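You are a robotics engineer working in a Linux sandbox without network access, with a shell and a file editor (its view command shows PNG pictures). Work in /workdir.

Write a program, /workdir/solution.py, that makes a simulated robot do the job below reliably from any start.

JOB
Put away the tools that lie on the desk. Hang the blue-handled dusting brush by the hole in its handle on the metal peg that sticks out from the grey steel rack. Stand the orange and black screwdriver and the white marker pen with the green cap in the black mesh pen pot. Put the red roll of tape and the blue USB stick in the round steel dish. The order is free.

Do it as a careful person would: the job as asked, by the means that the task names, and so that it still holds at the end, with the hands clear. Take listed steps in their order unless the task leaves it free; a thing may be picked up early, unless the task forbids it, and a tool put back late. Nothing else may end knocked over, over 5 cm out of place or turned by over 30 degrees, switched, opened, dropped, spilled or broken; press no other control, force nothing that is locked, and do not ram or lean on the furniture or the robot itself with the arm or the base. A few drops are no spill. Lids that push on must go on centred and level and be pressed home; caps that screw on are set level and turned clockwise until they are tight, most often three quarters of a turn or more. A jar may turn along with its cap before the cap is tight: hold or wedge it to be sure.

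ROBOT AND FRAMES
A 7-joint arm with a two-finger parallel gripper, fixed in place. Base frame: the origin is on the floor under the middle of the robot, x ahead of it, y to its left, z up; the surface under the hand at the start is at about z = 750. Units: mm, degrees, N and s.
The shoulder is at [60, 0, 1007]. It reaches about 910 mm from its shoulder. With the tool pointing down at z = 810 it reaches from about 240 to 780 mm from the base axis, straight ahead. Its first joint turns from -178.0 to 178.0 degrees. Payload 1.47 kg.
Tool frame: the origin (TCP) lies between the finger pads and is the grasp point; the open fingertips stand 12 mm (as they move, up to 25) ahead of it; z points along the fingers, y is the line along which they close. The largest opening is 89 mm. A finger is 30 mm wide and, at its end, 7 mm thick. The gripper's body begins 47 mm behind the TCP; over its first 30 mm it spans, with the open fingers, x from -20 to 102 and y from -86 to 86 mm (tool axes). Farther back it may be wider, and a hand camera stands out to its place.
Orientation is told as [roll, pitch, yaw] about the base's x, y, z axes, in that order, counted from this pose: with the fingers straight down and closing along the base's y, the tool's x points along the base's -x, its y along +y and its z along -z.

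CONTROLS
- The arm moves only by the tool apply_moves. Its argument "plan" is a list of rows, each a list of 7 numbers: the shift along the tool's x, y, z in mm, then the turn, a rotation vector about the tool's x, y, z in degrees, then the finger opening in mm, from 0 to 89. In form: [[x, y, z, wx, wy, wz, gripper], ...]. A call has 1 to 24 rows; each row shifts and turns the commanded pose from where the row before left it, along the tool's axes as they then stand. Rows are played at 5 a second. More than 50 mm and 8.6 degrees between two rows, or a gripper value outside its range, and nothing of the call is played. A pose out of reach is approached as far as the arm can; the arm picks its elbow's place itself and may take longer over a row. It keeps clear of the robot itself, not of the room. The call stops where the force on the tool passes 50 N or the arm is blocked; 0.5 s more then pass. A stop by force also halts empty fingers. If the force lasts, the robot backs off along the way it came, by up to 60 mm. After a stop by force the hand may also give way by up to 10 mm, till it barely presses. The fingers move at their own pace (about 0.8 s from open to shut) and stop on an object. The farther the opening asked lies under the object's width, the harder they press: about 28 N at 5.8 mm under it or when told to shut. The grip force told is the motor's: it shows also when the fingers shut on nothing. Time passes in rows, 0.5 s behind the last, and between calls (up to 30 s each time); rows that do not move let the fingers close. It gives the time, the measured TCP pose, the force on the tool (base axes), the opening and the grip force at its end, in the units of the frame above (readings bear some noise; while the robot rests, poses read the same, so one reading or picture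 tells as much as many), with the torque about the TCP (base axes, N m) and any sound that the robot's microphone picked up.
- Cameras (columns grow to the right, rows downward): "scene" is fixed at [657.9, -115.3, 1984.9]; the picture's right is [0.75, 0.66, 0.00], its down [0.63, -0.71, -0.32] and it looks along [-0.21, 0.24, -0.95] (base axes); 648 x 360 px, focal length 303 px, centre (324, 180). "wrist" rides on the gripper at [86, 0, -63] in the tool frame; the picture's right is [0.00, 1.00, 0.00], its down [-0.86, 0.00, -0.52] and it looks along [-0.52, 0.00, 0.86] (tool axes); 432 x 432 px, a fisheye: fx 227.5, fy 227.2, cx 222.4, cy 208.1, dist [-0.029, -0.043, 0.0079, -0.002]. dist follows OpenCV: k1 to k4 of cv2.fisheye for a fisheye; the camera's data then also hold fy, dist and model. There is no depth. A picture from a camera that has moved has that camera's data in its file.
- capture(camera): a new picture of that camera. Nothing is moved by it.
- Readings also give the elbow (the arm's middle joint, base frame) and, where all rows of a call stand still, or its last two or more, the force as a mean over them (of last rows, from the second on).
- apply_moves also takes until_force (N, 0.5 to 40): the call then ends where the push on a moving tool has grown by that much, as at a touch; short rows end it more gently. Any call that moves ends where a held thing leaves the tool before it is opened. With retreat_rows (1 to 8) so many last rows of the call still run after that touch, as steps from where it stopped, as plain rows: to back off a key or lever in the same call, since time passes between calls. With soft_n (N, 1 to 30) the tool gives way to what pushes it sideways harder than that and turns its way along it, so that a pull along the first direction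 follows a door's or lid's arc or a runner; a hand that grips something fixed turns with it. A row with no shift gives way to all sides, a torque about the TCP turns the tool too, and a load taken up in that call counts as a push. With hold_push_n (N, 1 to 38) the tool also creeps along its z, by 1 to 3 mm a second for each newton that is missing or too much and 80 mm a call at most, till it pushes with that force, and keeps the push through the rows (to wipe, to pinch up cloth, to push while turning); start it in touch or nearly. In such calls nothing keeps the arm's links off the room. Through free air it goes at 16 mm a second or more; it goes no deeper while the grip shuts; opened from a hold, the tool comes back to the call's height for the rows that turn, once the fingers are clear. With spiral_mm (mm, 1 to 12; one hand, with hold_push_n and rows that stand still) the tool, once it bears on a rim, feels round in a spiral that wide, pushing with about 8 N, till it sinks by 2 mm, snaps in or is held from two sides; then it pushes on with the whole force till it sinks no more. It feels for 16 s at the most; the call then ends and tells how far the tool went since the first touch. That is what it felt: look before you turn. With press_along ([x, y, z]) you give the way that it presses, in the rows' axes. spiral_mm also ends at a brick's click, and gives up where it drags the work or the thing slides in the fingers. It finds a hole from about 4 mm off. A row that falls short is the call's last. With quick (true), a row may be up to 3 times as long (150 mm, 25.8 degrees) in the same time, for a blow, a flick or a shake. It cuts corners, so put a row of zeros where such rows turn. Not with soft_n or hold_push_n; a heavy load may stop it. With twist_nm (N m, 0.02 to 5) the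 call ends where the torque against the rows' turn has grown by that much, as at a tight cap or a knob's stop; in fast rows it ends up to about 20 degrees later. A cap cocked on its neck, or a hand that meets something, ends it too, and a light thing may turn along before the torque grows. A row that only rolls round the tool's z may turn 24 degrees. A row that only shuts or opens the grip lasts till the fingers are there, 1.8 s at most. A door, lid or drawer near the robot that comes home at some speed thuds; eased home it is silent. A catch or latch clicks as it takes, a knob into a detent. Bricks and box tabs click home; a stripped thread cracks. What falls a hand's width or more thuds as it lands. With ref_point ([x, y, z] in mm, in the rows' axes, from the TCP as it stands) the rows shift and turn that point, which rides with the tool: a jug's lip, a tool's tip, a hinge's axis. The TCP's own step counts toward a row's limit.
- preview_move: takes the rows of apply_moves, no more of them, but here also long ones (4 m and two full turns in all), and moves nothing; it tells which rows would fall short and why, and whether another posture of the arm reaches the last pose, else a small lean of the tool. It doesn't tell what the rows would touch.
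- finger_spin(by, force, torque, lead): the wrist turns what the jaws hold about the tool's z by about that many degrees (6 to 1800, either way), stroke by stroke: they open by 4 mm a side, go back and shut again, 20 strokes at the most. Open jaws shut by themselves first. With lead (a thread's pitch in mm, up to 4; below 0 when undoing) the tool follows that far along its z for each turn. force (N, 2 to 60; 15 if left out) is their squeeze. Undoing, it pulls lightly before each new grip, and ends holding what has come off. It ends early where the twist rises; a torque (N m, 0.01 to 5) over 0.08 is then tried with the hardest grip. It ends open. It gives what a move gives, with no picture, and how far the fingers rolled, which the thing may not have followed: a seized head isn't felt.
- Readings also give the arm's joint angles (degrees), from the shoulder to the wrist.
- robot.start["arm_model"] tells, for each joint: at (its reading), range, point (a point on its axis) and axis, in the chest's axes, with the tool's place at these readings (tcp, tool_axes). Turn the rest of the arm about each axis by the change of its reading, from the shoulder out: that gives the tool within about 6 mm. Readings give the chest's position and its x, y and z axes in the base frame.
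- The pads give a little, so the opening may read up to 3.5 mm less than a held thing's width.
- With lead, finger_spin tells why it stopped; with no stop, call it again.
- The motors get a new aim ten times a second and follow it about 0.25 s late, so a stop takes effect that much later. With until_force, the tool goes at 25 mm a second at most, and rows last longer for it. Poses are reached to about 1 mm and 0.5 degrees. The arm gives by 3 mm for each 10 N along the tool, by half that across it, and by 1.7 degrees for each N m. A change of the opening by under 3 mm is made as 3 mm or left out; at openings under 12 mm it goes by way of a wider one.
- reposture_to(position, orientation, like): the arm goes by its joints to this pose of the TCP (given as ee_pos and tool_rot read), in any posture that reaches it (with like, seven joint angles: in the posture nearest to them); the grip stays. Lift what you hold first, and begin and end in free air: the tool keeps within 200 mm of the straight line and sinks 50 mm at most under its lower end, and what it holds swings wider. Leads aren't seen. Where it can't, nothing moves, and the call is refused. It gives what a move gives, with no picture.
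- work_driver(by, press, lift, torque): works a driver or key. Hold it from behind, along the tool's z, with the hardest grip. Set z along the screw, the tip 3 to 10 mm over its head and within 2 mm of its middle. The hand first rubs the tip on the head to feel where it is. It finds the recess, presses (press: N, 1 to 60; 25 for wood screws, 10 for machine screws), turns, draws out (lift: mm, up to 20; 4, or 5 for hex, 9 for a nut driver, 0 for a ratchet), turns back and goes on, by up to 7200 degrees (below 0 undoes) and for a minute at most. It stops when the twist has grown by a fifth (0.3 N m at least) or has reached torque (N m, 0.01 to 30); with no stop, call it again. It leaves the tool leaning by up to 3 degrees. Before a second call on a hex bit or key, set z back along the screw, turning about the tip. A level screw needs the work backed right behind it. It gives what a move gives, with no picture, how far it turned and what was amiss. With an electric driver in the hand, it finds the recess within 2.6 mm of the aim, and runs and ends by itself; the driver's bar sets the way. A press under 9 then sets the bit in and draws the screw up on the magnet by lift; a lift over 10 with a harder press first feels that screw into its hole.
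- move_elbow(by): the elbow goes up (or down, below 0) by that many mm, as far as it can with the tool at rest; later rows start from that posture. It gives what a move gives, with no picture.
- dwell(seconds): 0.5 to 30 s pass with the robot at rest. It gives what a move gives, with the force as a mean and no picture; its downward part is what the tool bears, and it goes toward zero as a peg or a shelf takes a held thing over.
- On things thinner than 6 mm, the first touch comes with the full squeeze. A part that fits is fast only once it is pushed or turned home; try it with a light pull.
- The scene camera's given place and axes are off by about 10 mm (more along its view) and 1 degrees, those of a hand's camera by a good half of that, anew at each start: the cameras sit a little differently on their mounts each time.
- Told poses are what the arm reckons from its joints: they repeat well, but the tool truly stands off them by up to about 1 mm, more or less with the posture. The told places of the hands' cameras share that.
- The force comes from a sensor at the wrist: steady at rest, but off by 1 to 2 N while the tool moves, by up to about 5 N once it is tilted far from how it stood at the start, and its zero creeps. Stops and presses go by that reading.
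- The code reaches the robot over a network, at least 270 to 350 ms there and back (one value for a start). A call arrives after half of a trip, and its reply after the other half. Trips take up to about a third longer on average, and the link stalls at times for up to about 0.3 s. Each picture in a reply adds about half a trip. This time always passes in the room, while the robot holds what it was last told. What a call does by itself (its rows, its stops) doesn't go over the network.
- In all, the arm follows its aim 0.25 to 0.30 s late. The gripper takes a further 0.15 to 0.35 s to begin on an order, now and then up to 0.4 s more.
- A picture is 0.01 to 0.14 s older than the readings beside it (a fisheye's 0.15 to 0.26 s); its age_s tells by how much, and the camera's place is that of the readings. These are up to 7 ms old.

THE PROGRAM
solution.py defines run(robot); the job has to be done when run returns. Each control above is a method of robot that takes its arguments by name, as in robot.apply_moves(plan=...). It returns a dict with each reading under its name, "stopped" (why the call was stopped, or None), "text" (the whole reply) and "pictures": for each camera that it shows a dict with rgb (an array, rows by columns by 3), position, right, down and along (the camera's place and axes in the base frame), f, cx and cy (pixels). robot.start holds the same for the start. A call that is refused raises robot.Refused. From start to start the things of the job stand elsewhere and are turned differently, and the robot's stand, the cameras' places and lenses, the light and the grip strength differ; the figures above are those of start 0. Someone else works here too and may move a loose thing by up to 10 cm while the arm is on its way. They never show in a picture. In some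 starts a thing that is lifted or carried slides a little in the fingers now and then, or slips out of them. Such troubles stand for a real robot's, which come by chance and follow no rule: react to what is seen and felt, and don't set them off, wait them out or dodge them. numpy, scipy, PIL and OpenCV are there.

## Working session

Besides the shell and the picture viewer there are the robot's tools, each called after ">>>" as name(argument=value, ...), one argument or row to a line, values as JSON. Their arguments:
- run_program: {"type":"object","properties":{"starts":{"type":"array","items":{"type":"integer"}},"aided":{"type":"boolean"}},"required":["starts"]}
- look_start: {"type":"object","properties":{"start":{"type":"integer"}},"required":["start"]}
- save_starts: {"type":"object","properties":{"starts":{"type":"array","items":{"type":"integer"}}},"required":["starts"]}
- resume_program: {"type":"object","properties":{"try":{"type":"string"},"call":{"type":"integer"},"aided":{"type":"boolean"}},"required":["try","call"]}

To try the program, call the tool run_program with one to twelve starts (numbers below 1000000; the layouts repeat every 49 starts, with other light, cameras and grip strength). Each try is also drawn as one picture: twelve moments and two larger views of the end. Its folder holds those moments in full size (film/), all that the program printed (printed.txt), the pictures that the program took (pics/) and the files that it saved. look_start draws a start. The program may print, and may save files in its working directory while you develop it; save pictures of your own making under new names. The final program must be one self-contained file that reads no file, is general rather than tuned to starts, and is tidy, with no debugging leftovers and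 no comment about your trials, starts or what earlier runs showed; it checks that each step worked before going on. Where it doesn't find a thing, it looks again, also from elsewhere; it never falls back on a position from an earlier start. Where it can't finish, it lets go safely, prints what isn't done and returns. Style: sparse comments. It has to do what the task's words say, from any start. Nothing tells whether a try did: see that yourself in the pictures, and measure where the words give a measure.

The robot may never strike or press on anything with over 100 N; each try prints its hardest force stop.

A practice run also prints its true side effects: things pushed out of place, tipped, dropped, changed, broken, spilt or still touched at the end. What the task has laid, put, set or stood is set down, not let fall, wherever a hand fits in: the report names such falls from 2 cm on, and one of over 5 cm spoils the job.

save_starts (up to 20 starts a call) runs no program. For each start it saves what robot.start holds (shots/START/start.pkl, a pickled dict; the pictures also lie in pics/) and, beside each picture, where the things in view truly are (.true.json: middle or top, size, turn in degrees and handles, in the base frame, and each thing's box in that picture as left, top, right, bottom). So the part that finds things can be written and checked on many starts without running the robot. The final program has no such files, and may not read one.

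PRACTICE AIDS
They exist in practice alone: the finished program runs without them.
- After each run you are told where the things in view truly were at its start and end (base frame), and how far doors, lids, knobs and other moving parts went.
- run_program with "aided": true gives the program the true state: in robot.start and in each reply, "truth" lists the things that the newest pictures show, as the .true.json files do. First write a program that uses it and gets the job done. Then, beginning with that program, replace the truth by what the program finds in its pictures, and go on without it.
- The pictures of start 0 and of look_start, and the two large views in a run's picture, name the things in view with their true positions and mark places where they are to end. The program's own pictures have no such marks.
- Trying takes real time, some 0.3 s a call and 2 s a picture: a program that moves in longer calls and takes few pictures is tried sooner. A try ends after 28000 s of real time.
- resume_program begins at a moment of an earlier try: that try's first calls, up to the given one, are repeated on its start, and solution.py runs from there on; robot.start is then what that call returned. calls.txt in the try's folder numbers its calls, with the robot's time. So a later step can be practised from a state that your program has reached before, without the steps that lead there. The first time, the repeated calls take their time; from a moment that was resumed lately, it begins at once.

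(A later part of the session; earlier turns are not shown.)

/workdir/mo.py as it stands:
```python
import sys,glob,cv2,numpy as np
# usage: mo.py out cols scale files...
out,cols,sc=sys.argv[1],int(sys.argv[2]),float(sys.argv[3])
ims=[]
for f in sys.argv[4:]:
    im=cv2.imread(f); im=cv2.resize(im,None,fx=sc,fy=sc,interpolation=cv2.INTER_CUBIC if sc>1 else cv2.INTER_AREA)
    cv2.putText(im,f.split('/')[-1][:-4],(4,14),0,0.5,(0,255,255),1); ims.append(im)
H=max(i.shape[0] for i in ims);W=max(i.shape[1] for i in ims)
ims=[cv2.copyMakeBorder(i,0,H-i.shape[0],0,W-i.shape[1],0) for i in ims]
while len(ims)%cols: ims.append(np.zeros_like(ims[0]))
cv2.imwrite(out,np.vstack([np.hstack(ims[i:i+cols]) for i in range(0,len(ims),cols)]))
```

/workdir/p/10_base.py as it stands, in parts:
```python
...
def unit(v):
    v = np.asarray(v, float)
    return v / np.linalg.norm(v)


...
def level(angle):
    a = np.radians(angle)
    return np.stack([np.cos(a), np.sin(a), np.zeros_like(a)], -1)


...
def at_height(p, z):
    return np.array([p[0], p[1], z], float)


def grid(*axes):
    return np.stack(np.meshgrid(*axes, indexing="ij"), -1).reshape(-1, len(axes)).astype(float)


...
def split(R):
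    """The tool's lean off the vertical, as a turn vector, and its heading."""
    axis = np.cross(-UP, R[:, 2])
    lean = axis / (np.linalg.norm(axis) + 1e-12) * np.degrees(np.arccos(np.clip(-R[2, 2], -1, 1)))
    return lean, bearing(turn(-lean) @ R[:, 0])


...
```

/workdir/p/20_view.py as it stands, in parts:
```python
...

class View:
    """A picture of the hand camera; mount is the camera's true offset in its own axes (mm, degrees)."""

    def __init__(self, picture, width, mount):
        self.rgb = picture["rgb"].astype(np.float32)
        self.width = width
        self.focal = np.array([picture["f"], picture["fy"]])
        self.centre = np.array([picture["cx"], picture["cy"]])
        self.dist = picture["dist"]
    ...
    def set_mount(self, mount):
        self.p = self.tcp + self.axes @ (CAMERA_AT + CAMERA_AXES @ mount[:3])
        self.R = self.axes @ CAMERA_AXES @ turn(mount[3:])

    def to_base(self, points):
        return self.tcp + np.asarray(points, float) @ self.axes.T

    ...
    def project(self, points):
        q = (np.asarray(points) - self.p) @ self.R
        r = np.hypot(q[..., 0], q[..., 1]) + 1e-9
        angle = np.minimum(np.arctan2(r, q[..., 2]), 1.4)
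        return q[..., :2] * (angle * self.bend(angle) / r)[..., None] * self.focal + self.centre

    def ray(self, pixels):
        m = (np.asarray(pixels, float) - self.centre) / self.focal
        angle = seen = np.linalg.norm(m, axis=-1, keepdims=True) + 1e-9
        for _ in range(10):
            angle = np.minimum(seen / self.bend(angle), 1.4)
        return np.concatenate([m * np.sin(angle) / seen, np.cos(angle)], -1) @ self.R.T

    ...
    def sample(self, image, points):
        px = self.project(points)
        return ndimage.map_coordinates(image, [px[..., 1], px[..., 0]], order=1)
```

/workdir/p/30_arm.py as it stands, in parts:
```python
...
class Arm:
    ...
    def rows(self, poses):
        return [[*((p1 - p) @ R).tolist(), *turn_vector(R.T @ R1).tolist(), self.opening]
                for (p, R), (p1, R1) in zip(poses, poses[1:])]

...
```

>>> run_program(
  starts=[2,4,7,14,23,25,31,34],
  aided=true,
)

```text
start 2: the program ran to its end; ended at 47 s after 31 calls; force stops 0; side effects: none; picture: runs/020_start2/film.png
truly, at the start (base frame, mm): dusting brush middle [370.0, -220.0, 758.0], turned -90.0 degrees; rack peg top [550.0, 30.0, 1124.0], turned -90.0 degrees; cross screwdriver middle [404.0, -498.0, 765.0], turned 89.0 degrees; pen pot middle [500.0, -356.0, 799.0], turned -65.0 degrees; marker pen middle [453.0, -581.0, 759.0], turned 83.0 degrees; insulating tape middle [520.0, -500.0, 759.0], turned -90.0 degrees; steel parts dish middle [640.0, -165.0, 771.0], turned -90.0 degrees; usb stick middle [467.0, -144.0, 754.0], turned 178.0 degrees
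truly, at the end (base frame, mm): dusting brush middle [370.0, -220.0, 758.0], turned -90.0 degrees; rack peg top [550.0, 30.0, 1124.0], turned -90.0 degrees; cross screwdriver middle [404.0, -498.0, 765.0], turned 89.0 degrees; pen pot middle [500.0, -356.0, 799.0], turned -65.0 degrees; marker pen middle [453.0, -581.0, 759.0], turned 83.0 degrees; insulating tape middle [520.0, -500.0, 759.0], turned -90.0 degrees; steel parts dish middle [640.0, -165.0, 771.0], turned -90.0 degrees; usb stick middle [467.0, -144.0, 754.0], turned 178.0 degrees; flat screwdriver middle [670.0, 180.0, 1295.0], turned -90.0 degrees
[-28.  -4. -17.  69.  -2.  95.   1.] [-28.  -4. -17.  69.  -2.  95.   1.]
513 367 318 331 True 351 True 226 True 187 True 209 True [ -6. -88.  28. 166.   5.  29.  24.]
cpu 0

start 4: the program ran to its end; ended at 49 s after 32 calls; force stops 0; side effects: none; picture: runs/020_start4/film.png
truly, at the start (base frame, mm): dusting brush middle [434.0, -186.0, 758.0], turned -79.0 degrees; rack peg top [600.0, 80.0, 1124.0], turned -90.0 degrees; cross screwdriver middle [450.0, -422.0, 765.0], turned 100.0 degrees; pen pot middle [587.0, -248.0, 799.0], turned 94.0 degrees; marker pen middle [544.0, -647.0, 759.0], turned 73.0 degrees; insulating tape middle [439.0, -576.0, 759.0], turned -89.0 degrees; steel parts dish middle [690.0, -115.0, 771.0], turned -90.0 degrees; usb stick middle [518.0, -126.0, 754.0], turned -102.0 degrees; flat screwdriver middle [720.0, 230.0, 1295.0], turned -90.0 degrees
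truly, at the end (base frame, mm): dusting brush middle [434.0, -186.0, 758.0], turned -79.0 degrees; rack peg top [600.0, 80.0, 1124.0], turned -90.0 degrees; cross screwdriver middle [450.0, -422.0, 765.0], turned 100.0 degrees; pen pot middle [587.0, -248.0, 799.0], turned 94.0 degrees; marker pen middle [544.0, -647.0, 759.0], turned 73.0 degrees; insulating tape middle [439.0, -576.0, 759.0], turned -89.0 degrees; steel parts dish middle [690.0, -115.0, 771.0], turned -90.0 degrees; usb stick middle [518.0, -126.0, 754.0], turned -102.0 degrees; flat screwdriver middle [720.0, 230.0, 1295.0], turned -90.0 degrees
[ 27. -20. -50.  87. -20.  86.  14.] [ 18. -16. -44.  88. -16.  84.  11.]
508 372 331 322 True 339 True 223 True 194 True 238 True [ 11. -65.  16. 158. -49.  30.  68.]
cpu 0

start 7: the program ran to its end; ended at 46 s after 32 calls; force stops 0; side effects: none; picture: runs/020_start7/film.png
truly, at the start (base frame, mm): dusting brush middle [410.0, 232.0, 758.0], turned -35.0 degrees; rack peg top [403.0, 516.0, 1124.0], turned -45.0 degrees; cross screwdriver middle [812.0, -92.0, 765.0], turned -86.0 degrees; pen pot middle [604.0, 196.0, 799.0], turned 36.0 degrees; marker pen middle [636.0, 2.0, 759.0], turned 165.0 degrees; insulating tape middle [765.0, 80.0, 759.0], turned 173.0 degrees; steel parts dish middle [604.0, 442.0, 771.0], turned -45.0 degrees; usb stick middle [568.0, 299.0, 754.0], turned -91.0 degrees
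truly, at the end (base frame, mm): dusting brush middle [410.0, 232.0, 758.0], turned -35.0 degrees; rack peg top [403.0, 516.0, 1124.0], turned -45.0 degrees; cross screwdriver middle [812.0, -92.0, 765.0], turned -86.0 degrees; pen pot middle [604.0, 196.0, 799.0], turned 36.0 degrees; marker pen middle [636.0, 2.0, 759.0], turned 165.0 degrees; insulating tape middle [765.0, 80.0, 759.0], turned 173.0 degrees; steel parts dish middle [604.0, 442.0, 771.0], turned -45.0 degrees; usb stick middle [568.0, 299.0, 754.0], turned -91.0 degrees; flat screwdriver middle [382.0, 707.0, 1295.0], turned -45.0 degrees
[ 31.   2. -17.  65.   1.  93.  -0.] [ 31.   2. -17.  65.   1.  93.  -0.]
513 395 363 334 True 344 True 247 True 237 True 293 True [146. -17. -38. 127.  90. -74. -70.]
cpu 1

start 14: the program ran to its end; ended at 45 s after 32 calls; force stops 0; side effects: none; picture: runs/020_start14/film.png
truly, at the start (base frame, mm): dusting brush middle [488.0, 177.0, 758.0], turned -45.0 degrees; rack peg top [438.0, 481.0, 1124.0], turned -45.0 degrees; cross screwdriver middle [643.0, -35.0, 765.0], turned 122.0 degrees; pen pot middle [607.0, 200.0, 799.0], turned -33.0 degrees; marker pen middle [825.0, -34.0, 759.0], turned -12.0 degrees; insulating tape middle [671.0, 108.0, 759.0], turned -134.0 degrees; steel parts dish middle [640.0, 407.0, 771.0], turned -45.0 degrees; usb stick middle [492.0, 239.0, 754.0], turned -45.0 degrees
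truly, at the end (base frame, mm): dusting brush middle [488.0, 177.0, 758.0], turned -45.0 degrees; rack peg top [438.0, 481.0, 1124.0], turned -45.0 degrees; cross screwdriver middle [643.0, -35.0, 765.0], turned 122.0 degrees; pen pot middle [607.0, 200.0, 799.0], turned -33.0 degrees; marker pen middle [825.0, -34.0, 759.0], turned -12.0 degrees; insulating tape middle [671.0, 108.0, 759.0], turned -134.0 degrees; steel parts dish middle [640.0, 407.0, 771.0], turned -45.0 degrees; usb stick middle [492.0, 239.0, 754.0], turned -45.0 degrees; flat screwdriver middle [417.0, 672.0, 1295.0], turned -45.0 degrees
[16. 10. -9. 57.  2. 93. -1.] [16. 10. -9. 57.  2. 93. -1.]
564 434 377 379 True 383 True 270 True 264 True 267 True [ 43. -29.  38. 132. 112. -36. -82.]
cpu 1

start 23: the program ran to its end; ended at 39 s after 28 calls; force stops 0; side effects: none; picture: runs/020_start23/film.png
truly, at the start (base frame, mm): dusting brush middle [164.0, 429.0, 758.0], turned 156.0 degrees; rack peg top [155.0, 693.0, 1124.0], turned -45.0 degrees; cross screwdriver middle [414.0, 210.0, 765.0], turned 143.0 degrees; pen pot middle [444.0, 325.0, 799.0], turned -152.0 degrees; marker pen middle [612.0, 72.0, 759.0], turned -6.0 degrees; insulating tape middle [534.0, 237.0, 759.0], turned 29.0 degrees; steel parts dish middle [357.0, 619.0, 771.0], turned -45.0 degrees; usb stick middle [242.0, 530.0, 754.0], turned 95.0 degrees
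truly, at the end (base frame, mm): dusting brush middle [164.0, 429.0, 758.0], turned 156.0 degrees; rack peg top [155.0, 693.0, 1124.0], turned -45.0 degrees; cross screwdriver middle [414.0, 210.0, 765.0], turned 143.0 degrees; pen pot middle [444.0, 325.0, 799.0], turned -152.0 degrees; marker pen middle [612.0, 72.0, 759.0], turned -6.0 degrees; insulating tape middle [534.0, 237.0, 759.0], turned 29.0 degrees; steel parts dish middle [357.0, 619.0, 771.0], turned -45.0 degrees; usb stick middle [242.0, 530.0, 754.0], turned 95.0 degrees; flat screwdriver middle [134.0, 884.0, 1295.0], turned -45.0 degrees
[ 25. -31.  19. 113.  14.  77. -12.] [ 44. -29.   7. 113.   5.  76.  -4.]
329 316 363 265 True 296 True 313 True 304 True 521 False [131.   2. -39. 147.  14. -56.  -6.]
cpu 1

start 25: the program ran to its end; ended at 34 s after 25 calls; force stops 0; side effects: none; picture: runs/020_start25/film.png
truly, at the start (base frame, mm): dusting brush middle [96.0, 405.0, 758.0], turned 134.0 degrees; rack peg top [85.0, 693.0, 1124.0], turned -45.0 degrees; cross screwdriver middle [366.0, 119.0, 765.0], turned -37.0 degrees; pen pot middle [358.0, 406.0, 799.0], turned 59.0 degrees; marker pen middle [431.0, 197.0, 759.0], turned -19.0 degrees; insulating tape middle [571.0, 121.0, 759.0], turned 167.0 degrees; steel parts dish middle [286.0, 619.0, 771.0], turned -45.0 degrees; usb stick middle [232.0, 482.0, 754.0], turned 44.0 degrees
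truly, at the end (base frame, mm): dusting brush middle [96.0, 405.0, 758.0], turned 134.0 degrees; rack peg top [85.0, 693.0, 1124.0], turned -45.0 degrees; cross screwdriver middle [366.0, 119.0, 765.0], turned -37.0 degrees; pen pot middle [358.0, 406.0, 799.0], turned 59.0 degrees; marker pen middle [431.0, 197.0, 759.0], turned -19.0 degrees; insulating tape middle [571.0, 121.0, 759.0], turned 167.0 degrees; steel parts dish middle [286.0, 619.0, 771.0], turned -45.0 degrees; usb stick middle [232.0, 482.0, 754.0], turned 44.0 degrees; flat screwdriver middle [63.0, 884.0, 1295.0], turned -45.0 degrees
[ 26. -35.  19. 106.  16.  88. -15.] [ 42. -33.  10. 106.   9.  86.  -8.]
305 298 345 242 True 283 True 312 False 288 True 539 False [134.   1. -30. 147.  30. -58. -15.]
cpu 1

start 31: the program ran to its end; ended at 49 s after 32 calls; force stops 0; side effects: none; picture: runs/020_start31/film.png
truly, at the start (base frame, mm): dusting brush middle [402.0, 146.0, 758.0], turned -48.0 degrees; rack peg top [332.0, 446.0, 1124.0], turned -45.0 degrees; cross screwdriver middle [562.0, -16.0, 765.0], turned 137.0 degrees; pen pot middle [524.0, 175.0, 799.0], turned -49.0 degrees; marker pen middle [762.0, -81.0, 759.0], turned 109.0 degrees; insulating tape middle [724.0, -192.0, 759.0], turned 20.0 degrees; steel parts dish middle [534.0, 371.0, 771.0], turned -45.0 degrees; usb stick middle [416.0, 279.0, 754.0], turned -157.0 degrees
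truly, at the end (base frame, mm): dusting brush middle [402.0, 146.0, 758.0], turned -48.0 degrees; rack peg top [332.0, 446.0, 1124.0], turned -45.0 degrees; cross screwdriver middle [562.0, -16.0, 765.0], turned 137.0 degrees; pen pot middle [524.0, 175.0, 799.0], turned -49.0 degrees; marker pen middle [762.0, -81.0, 759.0], turned 109.0 degrees; insulating tape middle [724.0, -192.0, 759.0], turned 20.0 degrees; steel parts dish middle [534.0, 371.0, 771.0], turned -45.0 degrees; usb stick middle [416.0, 279.0, 754.0], turned -157.0 degrees; flat screwdriver middle [311.0, 637.0, 1295.0], turned -45.0 degrees
[ -1. -20.   6.  94.   3.  86.  -2.] [ -1. -20.   6.  94.   3.  86.  -2.]
454 340 312 271 True 300 True 194 True 150 True 257 True [ 37. -80.  41. 157.   5.  29.  37.]
cpu 1

start 34: the program ran to its end; ended at 49 s after 32 calls; force stops 0; side effects: none; picture: runs/020_start34/film.png
truly, at the start (base frame, mm): dusting brush middle [387.0, 232.0, 758.0], turned -34.0 degrees; rack peg top [367.0, 552.0, 1124.0], turned -45.0 degrees; cross screwdriver middle [656.0, -46.0, 765.0], turned -45.0 degrees; pen pot middle [573.0, 222.0, 799.0], turned -161.0 degrees; marker pen middle [742.0, 42.0, 759.0], turned -33.0 degrees; insulating tape middle [823.0, -51.0, 759.0], turned -27.0 degrees; steel parts dish middle [569.0, 478.0, 771.0], turned -45.0 degrees; usb stick middle [482.0, 364.0, 754.0], turned 115.0 degrees; flat screwdriver middle [346.0, 743.0, 1295.0], turned -45.0 degrees
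truly, at the end (base frame, mm): dusting brush middle [387.0, 232.0, 758.0], turned -34.0 degrees; rack peg top [367.0, 552.0, 1124.0], turned -45.0 degrees; cross screwdriver middle [656.0, -46.0, 765.0], turned -45.0 degrees; pen pot middle [573.0, 222.0, 799.0], turned -161.0 degrees; marker pen middle [742.0, 42.0, 759.0], turned -33.0 degrees; insulating tape middle [823.0, -51.0, 759.0], turned -27.0 degrees; steel parts dish middle [569.0, 478.0, 771.0], turned -45.0 degrees; usb stick middle [482.0, 364.0, 754.0], turned 115.0 degrees; flat screwdriver middle [346.0, 743.0, 1295.0], turned -45.0 degrees; torch middle [424.0, 820.0, 1302.0], turned -33.0 degrees
[ 37. -14. -13. 100.  -4.  73.   3.] [ 37. -14. -13. 100.  -4.  73.   3.]
471 372 362 305 True 319 True 245 True 237 True 336 True [137.  -1. -31. 115.  98. -68. -70.]
cpu 0
```

```bash
cd /workdir; python3 mo.py v/a.png 5 0.72 $(for s in 2 7 23 34; do ls runs/020_start$s/pics/*wrist.png | tail -n +4 | head -5; done)
```

```text
(no output)
```

View /workdir/v/a.png

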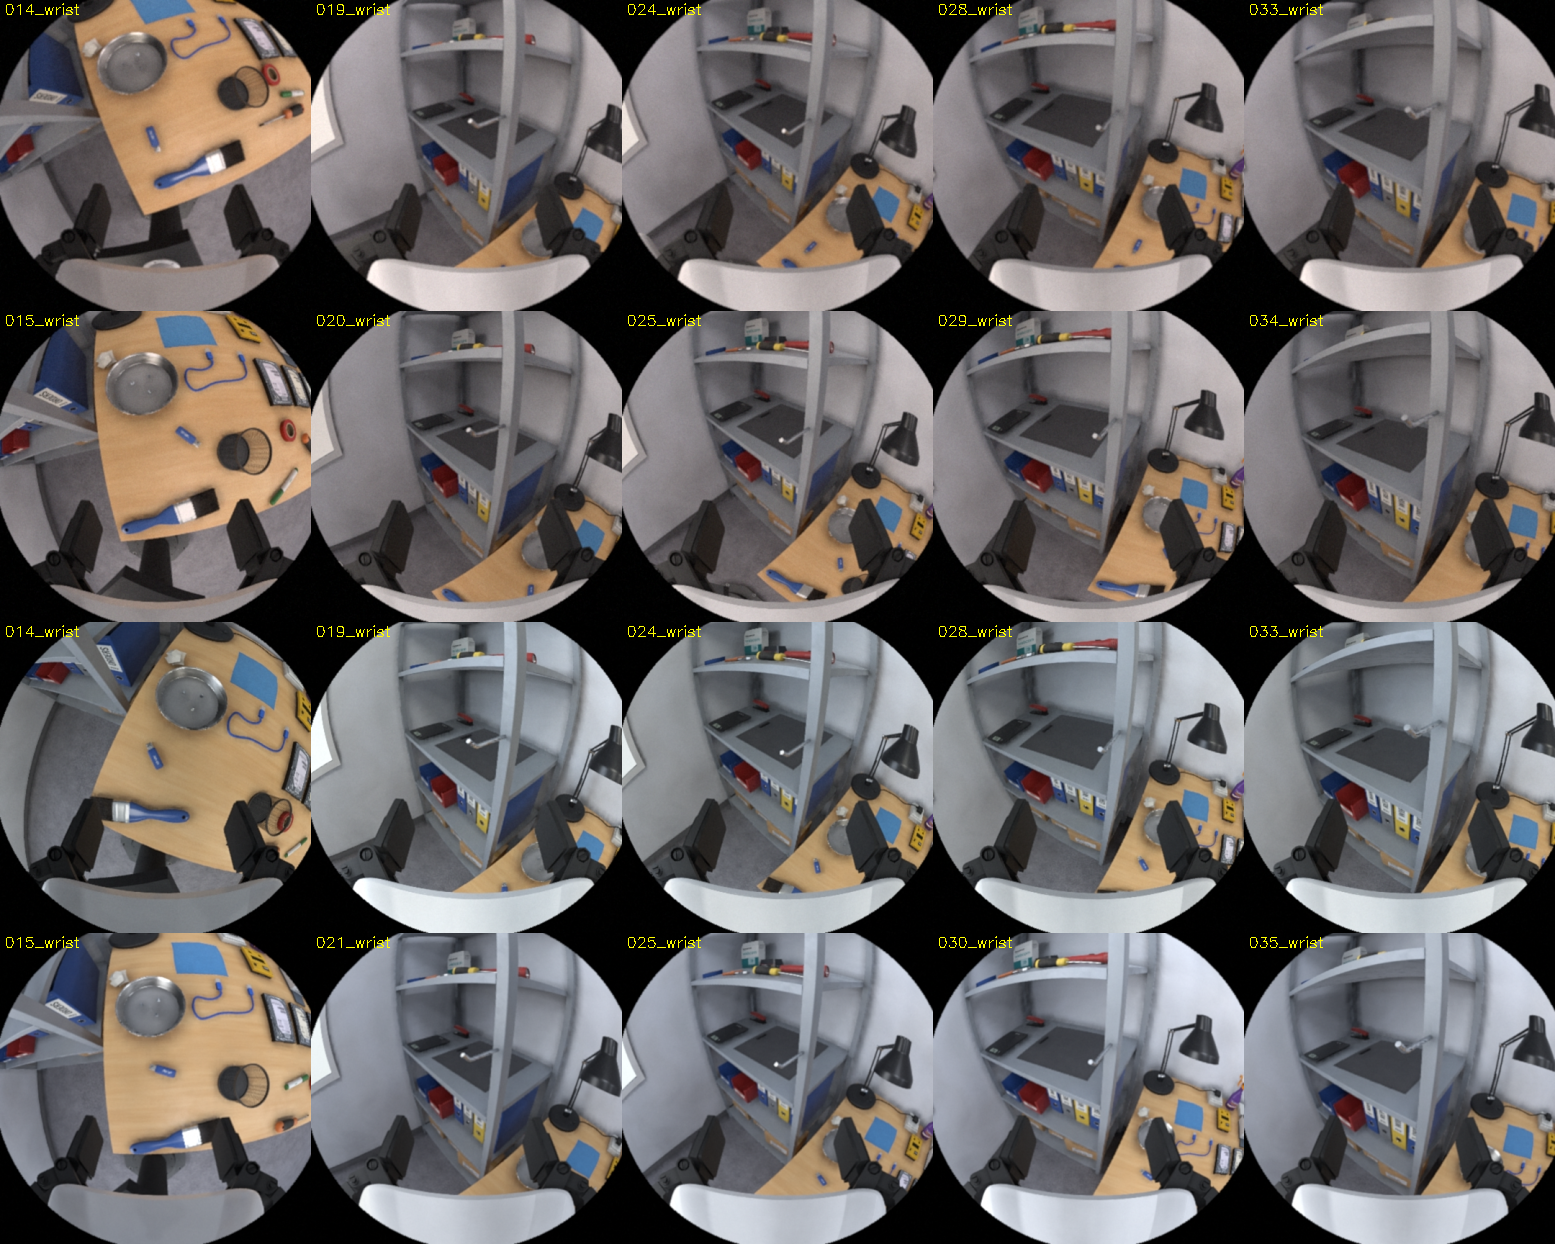

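```bash
cd /workdir; cat > lib.py <<'E'
import pickle,glob,json,sys,time
import numpy as np
np.set_printoptions(precision=1,suppress=True,linewidth=200)
def load(*parts,g=None):
    for p in parts: exec(compile(open(f'/workdir/p/{p}.py').read(),p,'exec'),g)
def logs(pat):
    return [(f.split('/')[-2],pickle.load(open(f,'rb'))) for f in sorted(glob.glob(f'/workdir/runs/{pat}/log.pkl'))]
def truths(L):
    T={}
    for e in L:
        tr=e['truth'] or []
        if isinstance(tr,dict): tr=tr.get('things',tr)
        for t in tr: T[t['name']]=t
    return T
def sheet(name,ims,cols):
    import cv2
    ims=[np.clip(i,0,255).astype(np.uint8) for i in ims]; ims=[np.dstack([i]*3) if i.ndim==2 else i for i in ims]
    while len(ims)%cols: ims.append(ims[0]*0)
    cv2.imwrite(name,np.vstack([np.hstack(ims[i:i+cols]) for i in range(0,len(ims),cols)])[...,::-1])
E
cat > t13.py <<'E'
from lib import *
load('10_base','20_view',g=globals())
ims=[]
for name,L in logs('020_*')[:4]:
    V=[View(e['pic'],88.7,np.zeros(6)) for e in L[:4]]
    comp=np.max([v.rgb for v in V],0)
    v=V[1]; S=5
    im=cv2.resize(np.clip((comp/255)**0.6*255,0,255),None,fx=S,fy=S,interpolation=cv2.INTER_CUBIC).copy()
    for sg in(-1,1):
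        w=44.35; t=12.2
        for a,b in(((15,w,t),(15,w+7,t)),((15,w,t),(-15,w,t)),((-15,w,t),(-15,w,t-35)),((15,w+7,t),(15,w+7,t-35)),((15,w,t),(15,w,t-35))):
            P=np.linspace(a,b,12)*[1,sg,1]; px=(v.project(v.to_base(P))+.5)*S
            cv2.polylines(im,[px.astype(np.int32)],False,(255,0,0),1)
    ims+= [im[215*S:345*S,85*S:163*S],im[215*S:345*S,282*S:360*S]]
sheet('v/a.png',ims,4)
E
python3 t13.py
```

```text
(no output)
```

View /workdir/v/a.png

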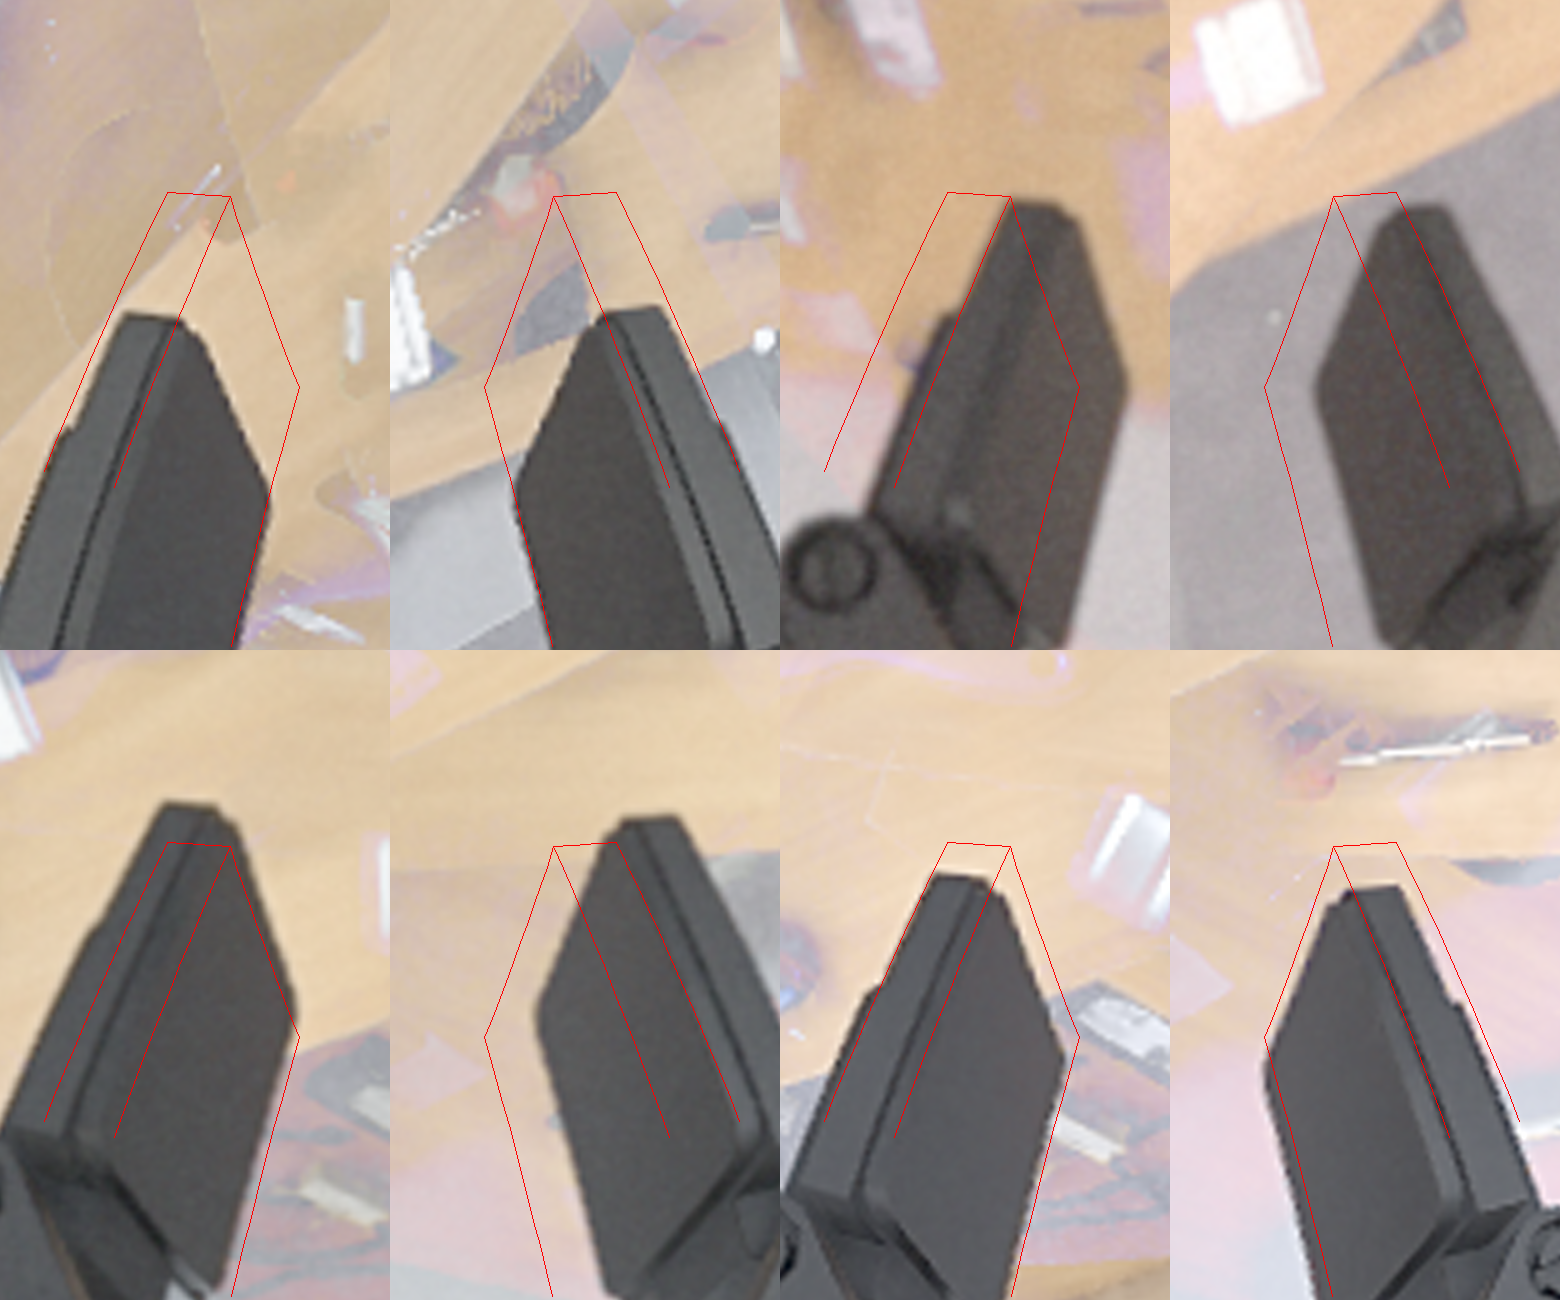

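```bash
cd /workdir; cat > t14.py <<'E'
from lib import *
load('10_base','20_view',g=globals())
def pick(image,px): return ndimage.map_coordinates(image,[px[...,1],px[...,0]],order=1)
def edges(image, pixels, normals, reach):
    steps=np.arange(-reach,reach+.01,.25)
    prof=pick(image,pixels[:,None]+normals[:,None]*steps[:,None])
    slope=ndimage.gaussian_filter1d(prof,3,axis=1,order=1,mode='nearest')*4
    return pixels+normals*steps[slope.argmax(1)][:,None],slope.max(1)
def model(G,w):
    t,tp,hx,px,th,dw=G; w=w/2+dw
    E=[((hx,w+th-1,t),(hx,w+3,t)),((px-3,w,tp),(-px+2,w,tp)),((-px,w,tp-3),(-px,w,tp-25)),((hx,w+th,t-12),(hx,w+th,t-2))]
    A=np.concatenate([np.linspace(a,b,8) for a,b in E]); D=np.repeat([unit(np.subtract(b,a)) for a,b in E],8,0)
    return np.r_[A,A*[1,-1,1]],np.r_[D,D*[1,-1,-1]*[-1,-1,1]*[1,-1,-1]*[1,-1,-1]*[1,1,1]]
def outline(v,A,D):
    a=v.project(v.to_base(A)); b=v.project(v.to_base(A+D)); t=(b-a)/np.linalg.norm(b-a,axis=1,keepdims=True)
    n=np.c_[t[:,1],-t[:,0]]; c=v.project(v.to_base(np.c_[A[:,0]*0,np.sign(A[:,1])*47,A[:,0]*0]))
    return a,n*np.sign(((a-c)*n).sum(1))[:,None]
def model(G,w):
    t,tp,hx,px,th,dw=G; w=w/2+dw
    E=[((hx,w+th-1,t),(hx,w+3,t)),((px-3,w,tp),(-px+2,w,tp)),((-px,w,tp-3),(-px,w,tp-25)),((hx,w+th,t-12),(hx,w+th,t-2))]
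    A=np.concatenate([np.linspace(a,b,8) for a,b in E]); D=np.repeat([unit(np.subtract(b,a)) for a,b in E],8,0)
    return np.r_[A,A*[1,-1,1]],np.r_[D,D*[1,-1,1]]
G0=np.array([12.2,11.5,15,14,7,0])
data=[]
for name,L in logs('019_*')+logs('020_*'):
    if len(L)<4: continue
    V=[View(e['pic'],88.7,np.zeros(6)) for e in L[:4]]
    im=np.max([v.rgb.mean(2) for v in V],0); lg=np.log(cv2.GaussianBlur(im,(0,0),1)+10); v=V[1]
    A,D=model(G0,88.7); a,n=outline(v,A,D)
    S=grid(*[np.arange(-16,16.1,1.5)]*3)
    P=v.project(v.to_base(A)[None]-(S@v.R.T)[:,None])
    sc=np.clip(pick(lg,P+2.5*n)-pick(lg,P-2.5*n),-.5,.6).mean(1)
    m=np.r_[S[sc.argmax()],0,0,0]
    for reach in(4,2.5,2):
        v.set_mount(m); a,n=outline(v,A,D); f,st=edges(im,a,n,reach)
        def res(x):
            v.set_mount(x); return np.r_[((v.project(v.to_base(A))-f)*n).sum(1),x[3:]*3]
        m=least_squares(res,m,loss='soft_l1').x
    r=res(m)[:64]
    print(name,'%.2f'%sc.max(),m,'res',r.reshape(8,8).mean(1),'%.2f'%r.std())
    data.append((name,v,f,n,m,V,truths(L)))
pickle.dump([(d[0],d[2],d[3],d[4]) for d in data],open('v/fing.pkl','wb'))
print(np.mean([d[4] for d in data],0))
E
python3 t14.py
```

```text
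019_start0 0.60 [-0.3 -2.6 -3.1 -0.2  0.   0.1] res [ 0.4 -0.7 -0.3 -0.8  0.4 -0.6 -0.3 -0.7] 0.47
019_start10 0.60 [ -0.4  -2.1 -10.7  -0.1   0.1   0.1] res [ 0.2 -0.4 -0.2 -0.5  0.3 -0.4 -0.2 -0.5] 0.31
019_start15 0.60 [-2.9 -4.6 -0.1 -0.1  0.  -0. ] res [ 0.3 -0.5 -0.3 -0.7  0.3 -0.5 -0.1 -0.4] 0.39
019_start19 0.60 [ 3.2 -8.1  3.1 -0.2 -0.  -0.5] res [ 0.5 -0.6 -0.3 -0.7  0.2 -0.5 -0.4 -0.7] 0.43
019_start27 0.60 [ 7.6 -4.1  2.1 -0.2 -0.  -0.5] res [ 0.4 -0.6 -0.2 -0.6  0.3 -0.6 -0.3 -0.7] 0.42
020_start14 0.60 [-0.1 -9.  11.2 -0.2  0.1  0.3] res [ 0.3 -0.7 -0.4 -0.9  0.4 -0.5 -0.4 -0.7] 0.49
020_start2 0.60 [-6.4 -1.1 -1.4 -0.1 -0.1 -0.7] res [ 0.3 -0.4 -0.3 -0.5  0.2 -0.5 -0.  -0.4] 0.33
020_start23 0.59 [-3.2  4.3  6.  -0.2 -0.1 -0.9] res [ 0.5 -0.5 -0.4 -0.8  0.2 -0.6 -0.4 -0.7] 0.45
020_start25 0.60 [ 0.5 -3.5  1.8 -0.2 -0.1 -0.6] res [ 0.4 -0.6 -0.5 -0.8  0.2 -0.6 -0.4 -0.8] 0.45
020_start31 0.60 [-1.7  0.8  3.7 -0.2 -0.  -0.2] res [ 0.4 -0.5 -0.3 -0.6  0.3 -0.6 -0.3 -0.8] 0.41
020_start34 0.60 [ 2.3 -1.7 -6.4 -0.1 -0.1 -0.5] res [ 0.4 -0.6 -0.2 -0.6  0.2 -0.6 -0.2 -0.6] 0.41
020_start4 0.60 [-3.2 -0.6 13.5 -0.4  0.1  0.2] res [ 0.4 -0.7 -0.6 -1.2  0.4 -0.6 -0.5 -0.9] 0.57
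020_start7 0.60 [-3.2 -1.6 12.4 -0.3  0.   0.2] res [ 0.4 -0.6 -0.3 -0.7  0.5 -0.7 -0.3 -0.7] 0.47
[-0.6 -2.6  2.5 -0.2 -0.  -0.2]
```

```bash
cd /workdir; cat > t15.py <<'E'
exec(open('t14.py').read().split("G0=")[0])
F={d[0]:d for d in pickle.load(open('v/fing.pkl','rb'))}
sift=cv2.SIFT_create(contrastThreshold=.02); bf=cv2.BFMatcher()
out=[]
for name,L in logs('019_*')+logs('020_*'):
    if name not in F: continue
    m0=F[name][3]; V=[View(e['pic'],88.7,m0) for e in L if e['state']['grip_width']>85]
    K=[]
    for v in V:
        g=cv2.resize(v.rgb.mean(2),None,fx=2,fy=2,interpolation=cv2.INTER_CUBIC).clip(0,255).astype(np.uint8)
        k,d=sift.detectAndCompute(g,None); p=np.array([q.pt for q in k])/2-.25-.125
        ok=(np.hypot(*(p-v.centre).T)<195)&((p[:,1]<235)|((abs(p[:,0]-222)<55)&(p[:,1]<325)))
        K.append((p[ok],d[ok]))
    M=[]
    def err(i,j,a,b):
        ra,rb=V[i].ray(a),V[j].ray(b); c=np.cross(ra,rb); s=np.linalg.norm(c,axis=1); base=V[j].p-V[i].p
        gap=c@base/s; da=(np.cross(base,rb)*c).sum(1)/s**2; db=(np.cross(base,ra)*c).sum(1)/s**2
        return gap/np.hypot(da,db)*227,da,db,V[i].p+ra*da[:,None]
    for i,j in itertools.combinations(range(len(V)),2):
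        if np.linalg.norm(V[i].p-V[j].p)<40: continue
        mm=[a for a,b in bf.knnMatch(K[i][1],K[j][1],k=2) if a.distance<.75*b.distance]
        if len(mm)<3: continue
        a=K[i][0][[x.queryIdx for x in mm]]; b=K[j][0][[x.trainIdx for x in mm]]
        e,da,db,P=err(i,j,a,b); ok=(abs(e)<3)&(da>150)&(db>150)&(da<1500)
        if ok.sum(): M.append((i,j,a[ok],b[ok]))
    def res(x):
        for v in V: v.set_mount(x)
        return np.concatenate([err(*m)[0] for m in M])
    r=least_squares(res,m0,loss='cauchy',f_scale=.3); J=r.jac; sd=np.sqrt(np.diag(np.linalg.inv(J.T@J)))*.25
    v=V[1]; v.set_mount(r.x); a=v.project(v.to_base([[0,0,12]])); v.set_mount(m0); b=v.project(v.to_base([[0,0,12]]))
    print(name,len(r.fun),'%.2f'%np.median(abs(r.fun)),r.x,'sd',sd,'diff',r.x-m0,'px',(a-b)[0]); out.append((name,r.x))
pickle.dump(out,open('v/sift.pkl','wb'))
E
python3 t15.py
```

```text
019_start0 836 0.27 [-0.  -0.4 -8.7  0.   0.1  0.1] sd [0.5 0.6 0.5 0.  0.  0. ] diff [ 0.3  2.2 -5.6  0.2  0.  -0. ] px [-0.7 -6.3]
019_start10 777 0.34 [ -1.2   0.  -13.8  -0.4   0.5   0.1] sd [0.4 0.7 0.6 0.  0.  0. ] diff [-0.8  2.1 -3.1 -0.2  0.4  0. ] px [-0.1 -6.1]
019_start15 762 0.31 [-3.3 -2.2 -3.1  0.2  0.3 -0.1] sd [0.5 0.5 0.6 0.  0.  0. ] diff [-0.4  2.4 -3.   0.4  0.2 -0.1] px [-0.5 -4.7]
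019_start19 802 0.30 [ 4.2 -4.6 -0.5  0.4 -0.  -0.4] sd [0.4 0.6 0.5 0.  0.  0. ] diff [ 1.   3.5 -3.6  0.5  0.   0.1] px [-1.7 -6.8]
019_start27 618 0.36 [ 7.6 -1.6 -2.5 -0.3  0.3 -0.5] sd [0.7 1.1 0.8 0.1 0.1 0. ] diff [-0.   2.5 -4.6 -0.1  0.3 -0. ] px [-0.5 -7.9]
020_start14 603 0.33 [ 0.8 -7.3  8.1  1.   0.7  0.3] sd [0.9 0.9 0.9 0.1 0.1 0.1] diff [ 0.9  1.7 -3.2  1.2  0.6  0. ] px [-4.1 -1.1]
020_start2 556 0.38 [-5.3 -0.2 -4.6 -0.2 -0.5 -0.7] sd [0.6 0.5 0.5 0.  0.1 0. ] diff [ 1.   0.9 -3.2 -0.1 -0.4 -0. ] px [-0.8 -4. ]
020_start23 535 0.36 [-1.2  4.3  2.8 -0.7 -0.7 -0.7] sd [0.6 0.9 1.  0.1 0.1 0. ] diff [ 2.  -0.1 -3.2 -0.5 -0.6  0.1] px [-1.7 -3.6]
020_start25 294 0.35 [ 1.5 -1.6 -1.5  0.   0.1 -0.7] sd [0.8 1.1 0.8 0.1 0.1 0.1] diff [ 1.1  1.9 -3.3  0.2  0.1 -0.1] px [-2.7 -4.8]
020_start31 504 0.31 [ 2.6  4.1  2.6  0.1 -0.4 -0.3] sd [1.  0.9 0.7 0.1 0.1 0. ] diff [ 4.3  3.3 -1.1  0.3 -0.4 -0.1] px [-7.6 -6.1]
020_start34 563 0.28 [ 5.1 -0.5 -7.1 -0.5 -0.2 -0.4] sd [0.7 0.8 0.6 0.1 0.  0. ] diff [ 2.8  1.2 -0.7 -0.4 -0.2  0.2] px [-4.3 -3.9]
020_start4 816 0.31 [-3.2  0.7 10.  -0.2  0.5  0.1] sd [0.6 0.3 0.6 0.  0.1 0. ] diff [-0.   1.3 -3.5  0.2  0.4 -0.1] px [-1.8 -4.4]
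020_start7 576 0.39 [-2.4  1.4  9.8  0.1 -0.2  0.3] sd [0.8 0.9 0.8 0.1 0.1 0.1] diff [ 0.9  3.  -2.7  0.3 -0.2  0.1] px [-1.2 -6.8]
```

```bash
cd /workdir; cat > t16.py <<'E'
exec(open('t14.py').read().split("G0=")[0])
F={d[0]:d for d in pickle.load(open('v/fing.pkl','rb'))}; S=dict(pickle.load(open('v/sift.pkl','rb')))
VV={n:View(L[1]['pic'],88.7,np.zeros(6)) for n,L in logs('019_*')+logs('020_*') if n in F}
names=list(F)
def res(x):
    A,D=model(x[:6],88.7); r=[]
    for k,n in enumerate(names):
        m=x[6+6*k:12+6*k]; v=VV[n]; v.set_mount(m); _,f,nn,_=F[n]
        r+= [((v.project(v.to_base(A))-f)*nn).sum(1),(m-S[n])*[.3,.5,.5,2,2,2]]
    return np.concatenate(r)
r=least_squares(res,np.r_[8.6,8,15,14,7,0,np.concatenate([S[n] for n in names])],loss='soft_l1',f_scale=.3)
np.set_printoptions(precision=2); print(r.x[:6],r.fun.std())
print((r.x[6:].reshape(-1,6)-[S[n] for n in names]))
E
python3 t16.py
```

```text
[ 9.08 10.27 14.31 16.92  6.82  1.09] 0.17064283120946874
[[-0.42 -0.04  2.26 -0.    0.03  0.01]
 [-0.13 -0.55 -0.09  0.09 -0.03 -0.1 ]
 [-0.33  0.1  -0.33 -0.01  0.01  0.02]
 [-1.07 -0.78  0.13  0.05  0.04 -0.15]
 [-0.51 -0.73  1.47  0.08  0.02 -0.06]
 [-1.95  1.76 -0.58 -0.1  -0.12 -0.16]
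 [-0.33  0.78  0.03  0.04  0.01  0.04]
 [-0.92  1.17  0.47 -0.01  0.09 -0.05]
 [-1.39  0.24  0.16 -0.04 -0.    0.06]
 [-3.79 -0.95 -2.12  0.02  0.1   0.1 ]
 [-2.32 -0.02 -2.29 -0.01  0.01 -0.18]
 [-0.88  0.77  0.76 -0.1  -0.02 -0.02]
 [-0.49 -0.66 -0.41  0.01 -0.02 -0.05]]
```

```bash
cd /workdir; sed -e 's/A,D=model(x\[:6\],88.7); r=\[\]/A,D=model(x[:6],88.7); r=[(x[2:4]-15)*100]/' t16.py > t17.py; python3 t17.py | head -1
cat >> p/20_view.py <<'E'


def edges(image, pixels, normals, reach):
    """Where the image rises most along each normal, and how steeply."""
    steps = np.arange(-reach, reach + 0.01, 0.25)
    profile = pick(image, pixels[:, None] + normals[:, None] * steps[:, None])
    slope = 4 * ndimage.gaussian_filter1d(profile, 3, axis=1, order=1, mode="nearest")
    return pixels + normals * steps[slope.argmax(1)][:, None], slope.max(1)


def find_mount(views):
    """The camera's true offset, from the outline of the open fingers in front of changing backgrounds."""
    view = views[0]
    image = np.max([v.rgb.mean(2) for v in views], 0)
    y = view.width / 2 + 0.4
    lines = np.array([[(15, y + 5.4, 8.6), (15, y + 3, 8.6)], [(12, y, 8.8), (-13, y, 8.8)],
                      [(-15, y, 6), (-15, y, -16)], [(15, y + 6.4, -3), (15, y + 6.4, 7)]])
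    lines = np.r_[lines, lines * [1, -1, 1]]
    points = view.to_base(np.linspace(lines[:, 0], lines[:, 1], 8, axis=1))
    along = np.gradient(view.project(points), axis=1)
    normals = along[..., ::-1] * [-1, 1] * np.sign(lines[:, :1, 1:2]) / np.linalg.norm(along, axis=2, keepdims=True)
    points, normals = points.reshape(-1, 3), normals.reshape(-1, 2)

    shifts = grid(*[np.arange(-21, 21.1, 1.5)] * 3)
    pixels = view.project(points - (shifts @ view.R.T)[:, None])
    light = np.log(cv2.GaussianBlur(image, (0, 0), 1) + 10)
    contrast = np.clip(pick(light, pixels + 2.5 * normals) - pick(light, pixels - 2.5 * normals), -0.5, 0.6)
    mount = np.r_[shifts[contrast.mean(1).argmax()], 0, 0, 0]

    def misfit(m):
        view.set_mount(m)
        return np.r_[((view.project(points) - found) * normals).sum(1), 3 * m[3:]]

    for reach in (4, 2.5, 2):
        view.set_mount(mount)
        found, _ = edges(image, view.project(points), normals, reach)
        mount = least_squares(misfit, mount, loss="soft_l1").x
    for v in views:
        v.set_mount(mount)
    return mount
E
python3 - <<'E'
s=open('/workdir/p/20_view.py').read()
s=s.replace('''        px = self.project(points)
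        return ndimage.map_coordinates(image, [px[..., 1], px[..., 0]], order=1)
''','''        return pick(image, self.project(points))
''')
s=s.replace('''class View:''','''def pick(image, pixels):
    return ndimage.map_coordinates(image, [pixels[..., 1], pixels[..., 0]], order=1)


class View:''')
open('/workdir/p/20_view.py','w').write(s)
E
cat > t18.py <<'E'
from lib import *
load('10_base','20_view',g=globals())
S=dict(pickle.load(open('v/sift.pkl','rb'))); D=[]
for name,L in logs('019_*')+logs('020_*'):
    if len(L)<4: continue
    V=[View(e['pic'],e['state']['grip_width'],np.zeros(6)) for e in L[:4]]
    t=time.time(); m=find_mount(V); print(name,m,m-S[name],'%.1f'%(time.time()-t)); D.append(m-S[name])
print(np.median(D,0))
E
python3 t18.py
```

```text
[ 8.22  8.83 15.   15.    7.12  0.18] 0.17390676518373369
019_start0 [-0.3 -0.7 -5.9 -0.2  0.1  0.1] [-0.3 -0.3  2.8 -0.2 -0.   0. ] 0.5
019_start10 [ -0.3  -0.2 -13.6  -0.1   0.1   0.1] [ 0.9 -0.2  0.2  0.2 -0.4 -0. ] 0.4
019_start15 [-3.  -2.7 -3.1 -0.1  0.  -0. ] [ 0.3 -0.5 -0.1 -0.4 -0.2  0.1] 0.3
019_start19 [ 3.2 -6.1  0.2 -0.2 -0.  -0.5] [-1.  -1.6  0.7 -0.5 -0.  -0.1] 0.3
019_start27 [ 7.7 -2.2 -0.8 -0.2 -0.  -0.4] [ 0.1 -0.7  1.7  0.1 -0.3  0.1] 0.3
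020_start14 [-0.1 -7.1  8.3 -0.1  0.1  0.3] [-0.9  0.3  0.3 -1.1 -0.6 -0. ] 0.4
020_start2 [-6.4  0.7 -4.3 -0.1 -0.1 -0.7] [-1.1  0.9  0.3  0.1  0.4  0. ] 0.4
020_start23 [-3.2  6.   3.2 -0.3 -0.1 -0.9] [-2.   1.8  0.4  0.4  0.6 -0.1] 0.3
020_start25 [ 0.5 -1.6 -0.9 -0.2 -0.1 -0.6] [-1.1  0.   0.6 -0.2 -0.1  0.1] 0.3
020_start31 [-1.7  2.7  0.8 -0.2 -0.  -0.2] [-4.2 -1.4 -1.8 -0.3  0.3  0.1] 0.3
020_start34 [ 2.3  0.1 -9.2 -0.2 -0.1 -0.5] [-2.7  0.6 -2.2  0.3  0.2 -0.2] 0.3
020_start4 [-3.2  1.3 10.6 -0.3  0.1  0.2] [ 0.   0.7  0.6 -0.2 -0.4  0.1] 0.3
020_start7 [-3.2  0.3  9.6 -0.3  0.   0.2] [-0.9 -1.1 -0.2 -0.3  0.2 -0.1] 0.4
[-0.9 -0.2  0.3 -0.2 -0.   0. ]
```

```bash
cd /workdir; cat > t19.py <<'E'
from lib import *
load('10_base','20_view','x_survey',g=globals())
data=[]
for name,L in logs('019_*')+logs('020_*'):
    if len(L)<4: continue
    V=[View(e['pic'],e['state']['grip_width'],np.zeros(6)) for e in L]
    m=find_mount(V[:4]); [v.set_mount(m) for v in V]; data.append((name,m,truths(L)))
    if len(data)==1: rows=[]
    if name in('019_start0','020_start14','020_start23','020_start2','020_start34','020_start4'):
        T=truths(L); row=[]
        for n,h,w,z in(('dusting brush',125,35,762),('cross screwdriver',115,25,765),('marker pen',80,20,760),('insulating tape',40,40,769),('usb stick',40,20,758)):
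            t=T[n]; c=np.array(t['centre']); v=min(V[1:4],key=lambda v:np.linalg.norm(v.p-c))
            g=grid(np.arange(-h,h,.5),np.arange(-w,w,.5)); P=at_height(c,z)+g[:,:1]*level(t['yaw'])+g[:,1:]*level(t['yaw']+90)
            im=np.stack([v.sample(v.rgb[...,k],P) for k in range(3)],-1).reshape(4*h,4*w,3).transpose(1,0,2).copy()
            im[2*w-1:2*w+1,::20]=(255,255,0); im[:,2*h][::4]=(255,255,0)
            row.append(np.pad(im,((80-2*w,80-2*w),(0,0),(0,0))))
        rows.append(np.hstack(row))
pickle.dump(data,open('v/mounts.pkl','wb'))
sheet('v/a.png',rows,1)
E
python3 t19.py
```

```text
(no output)
```

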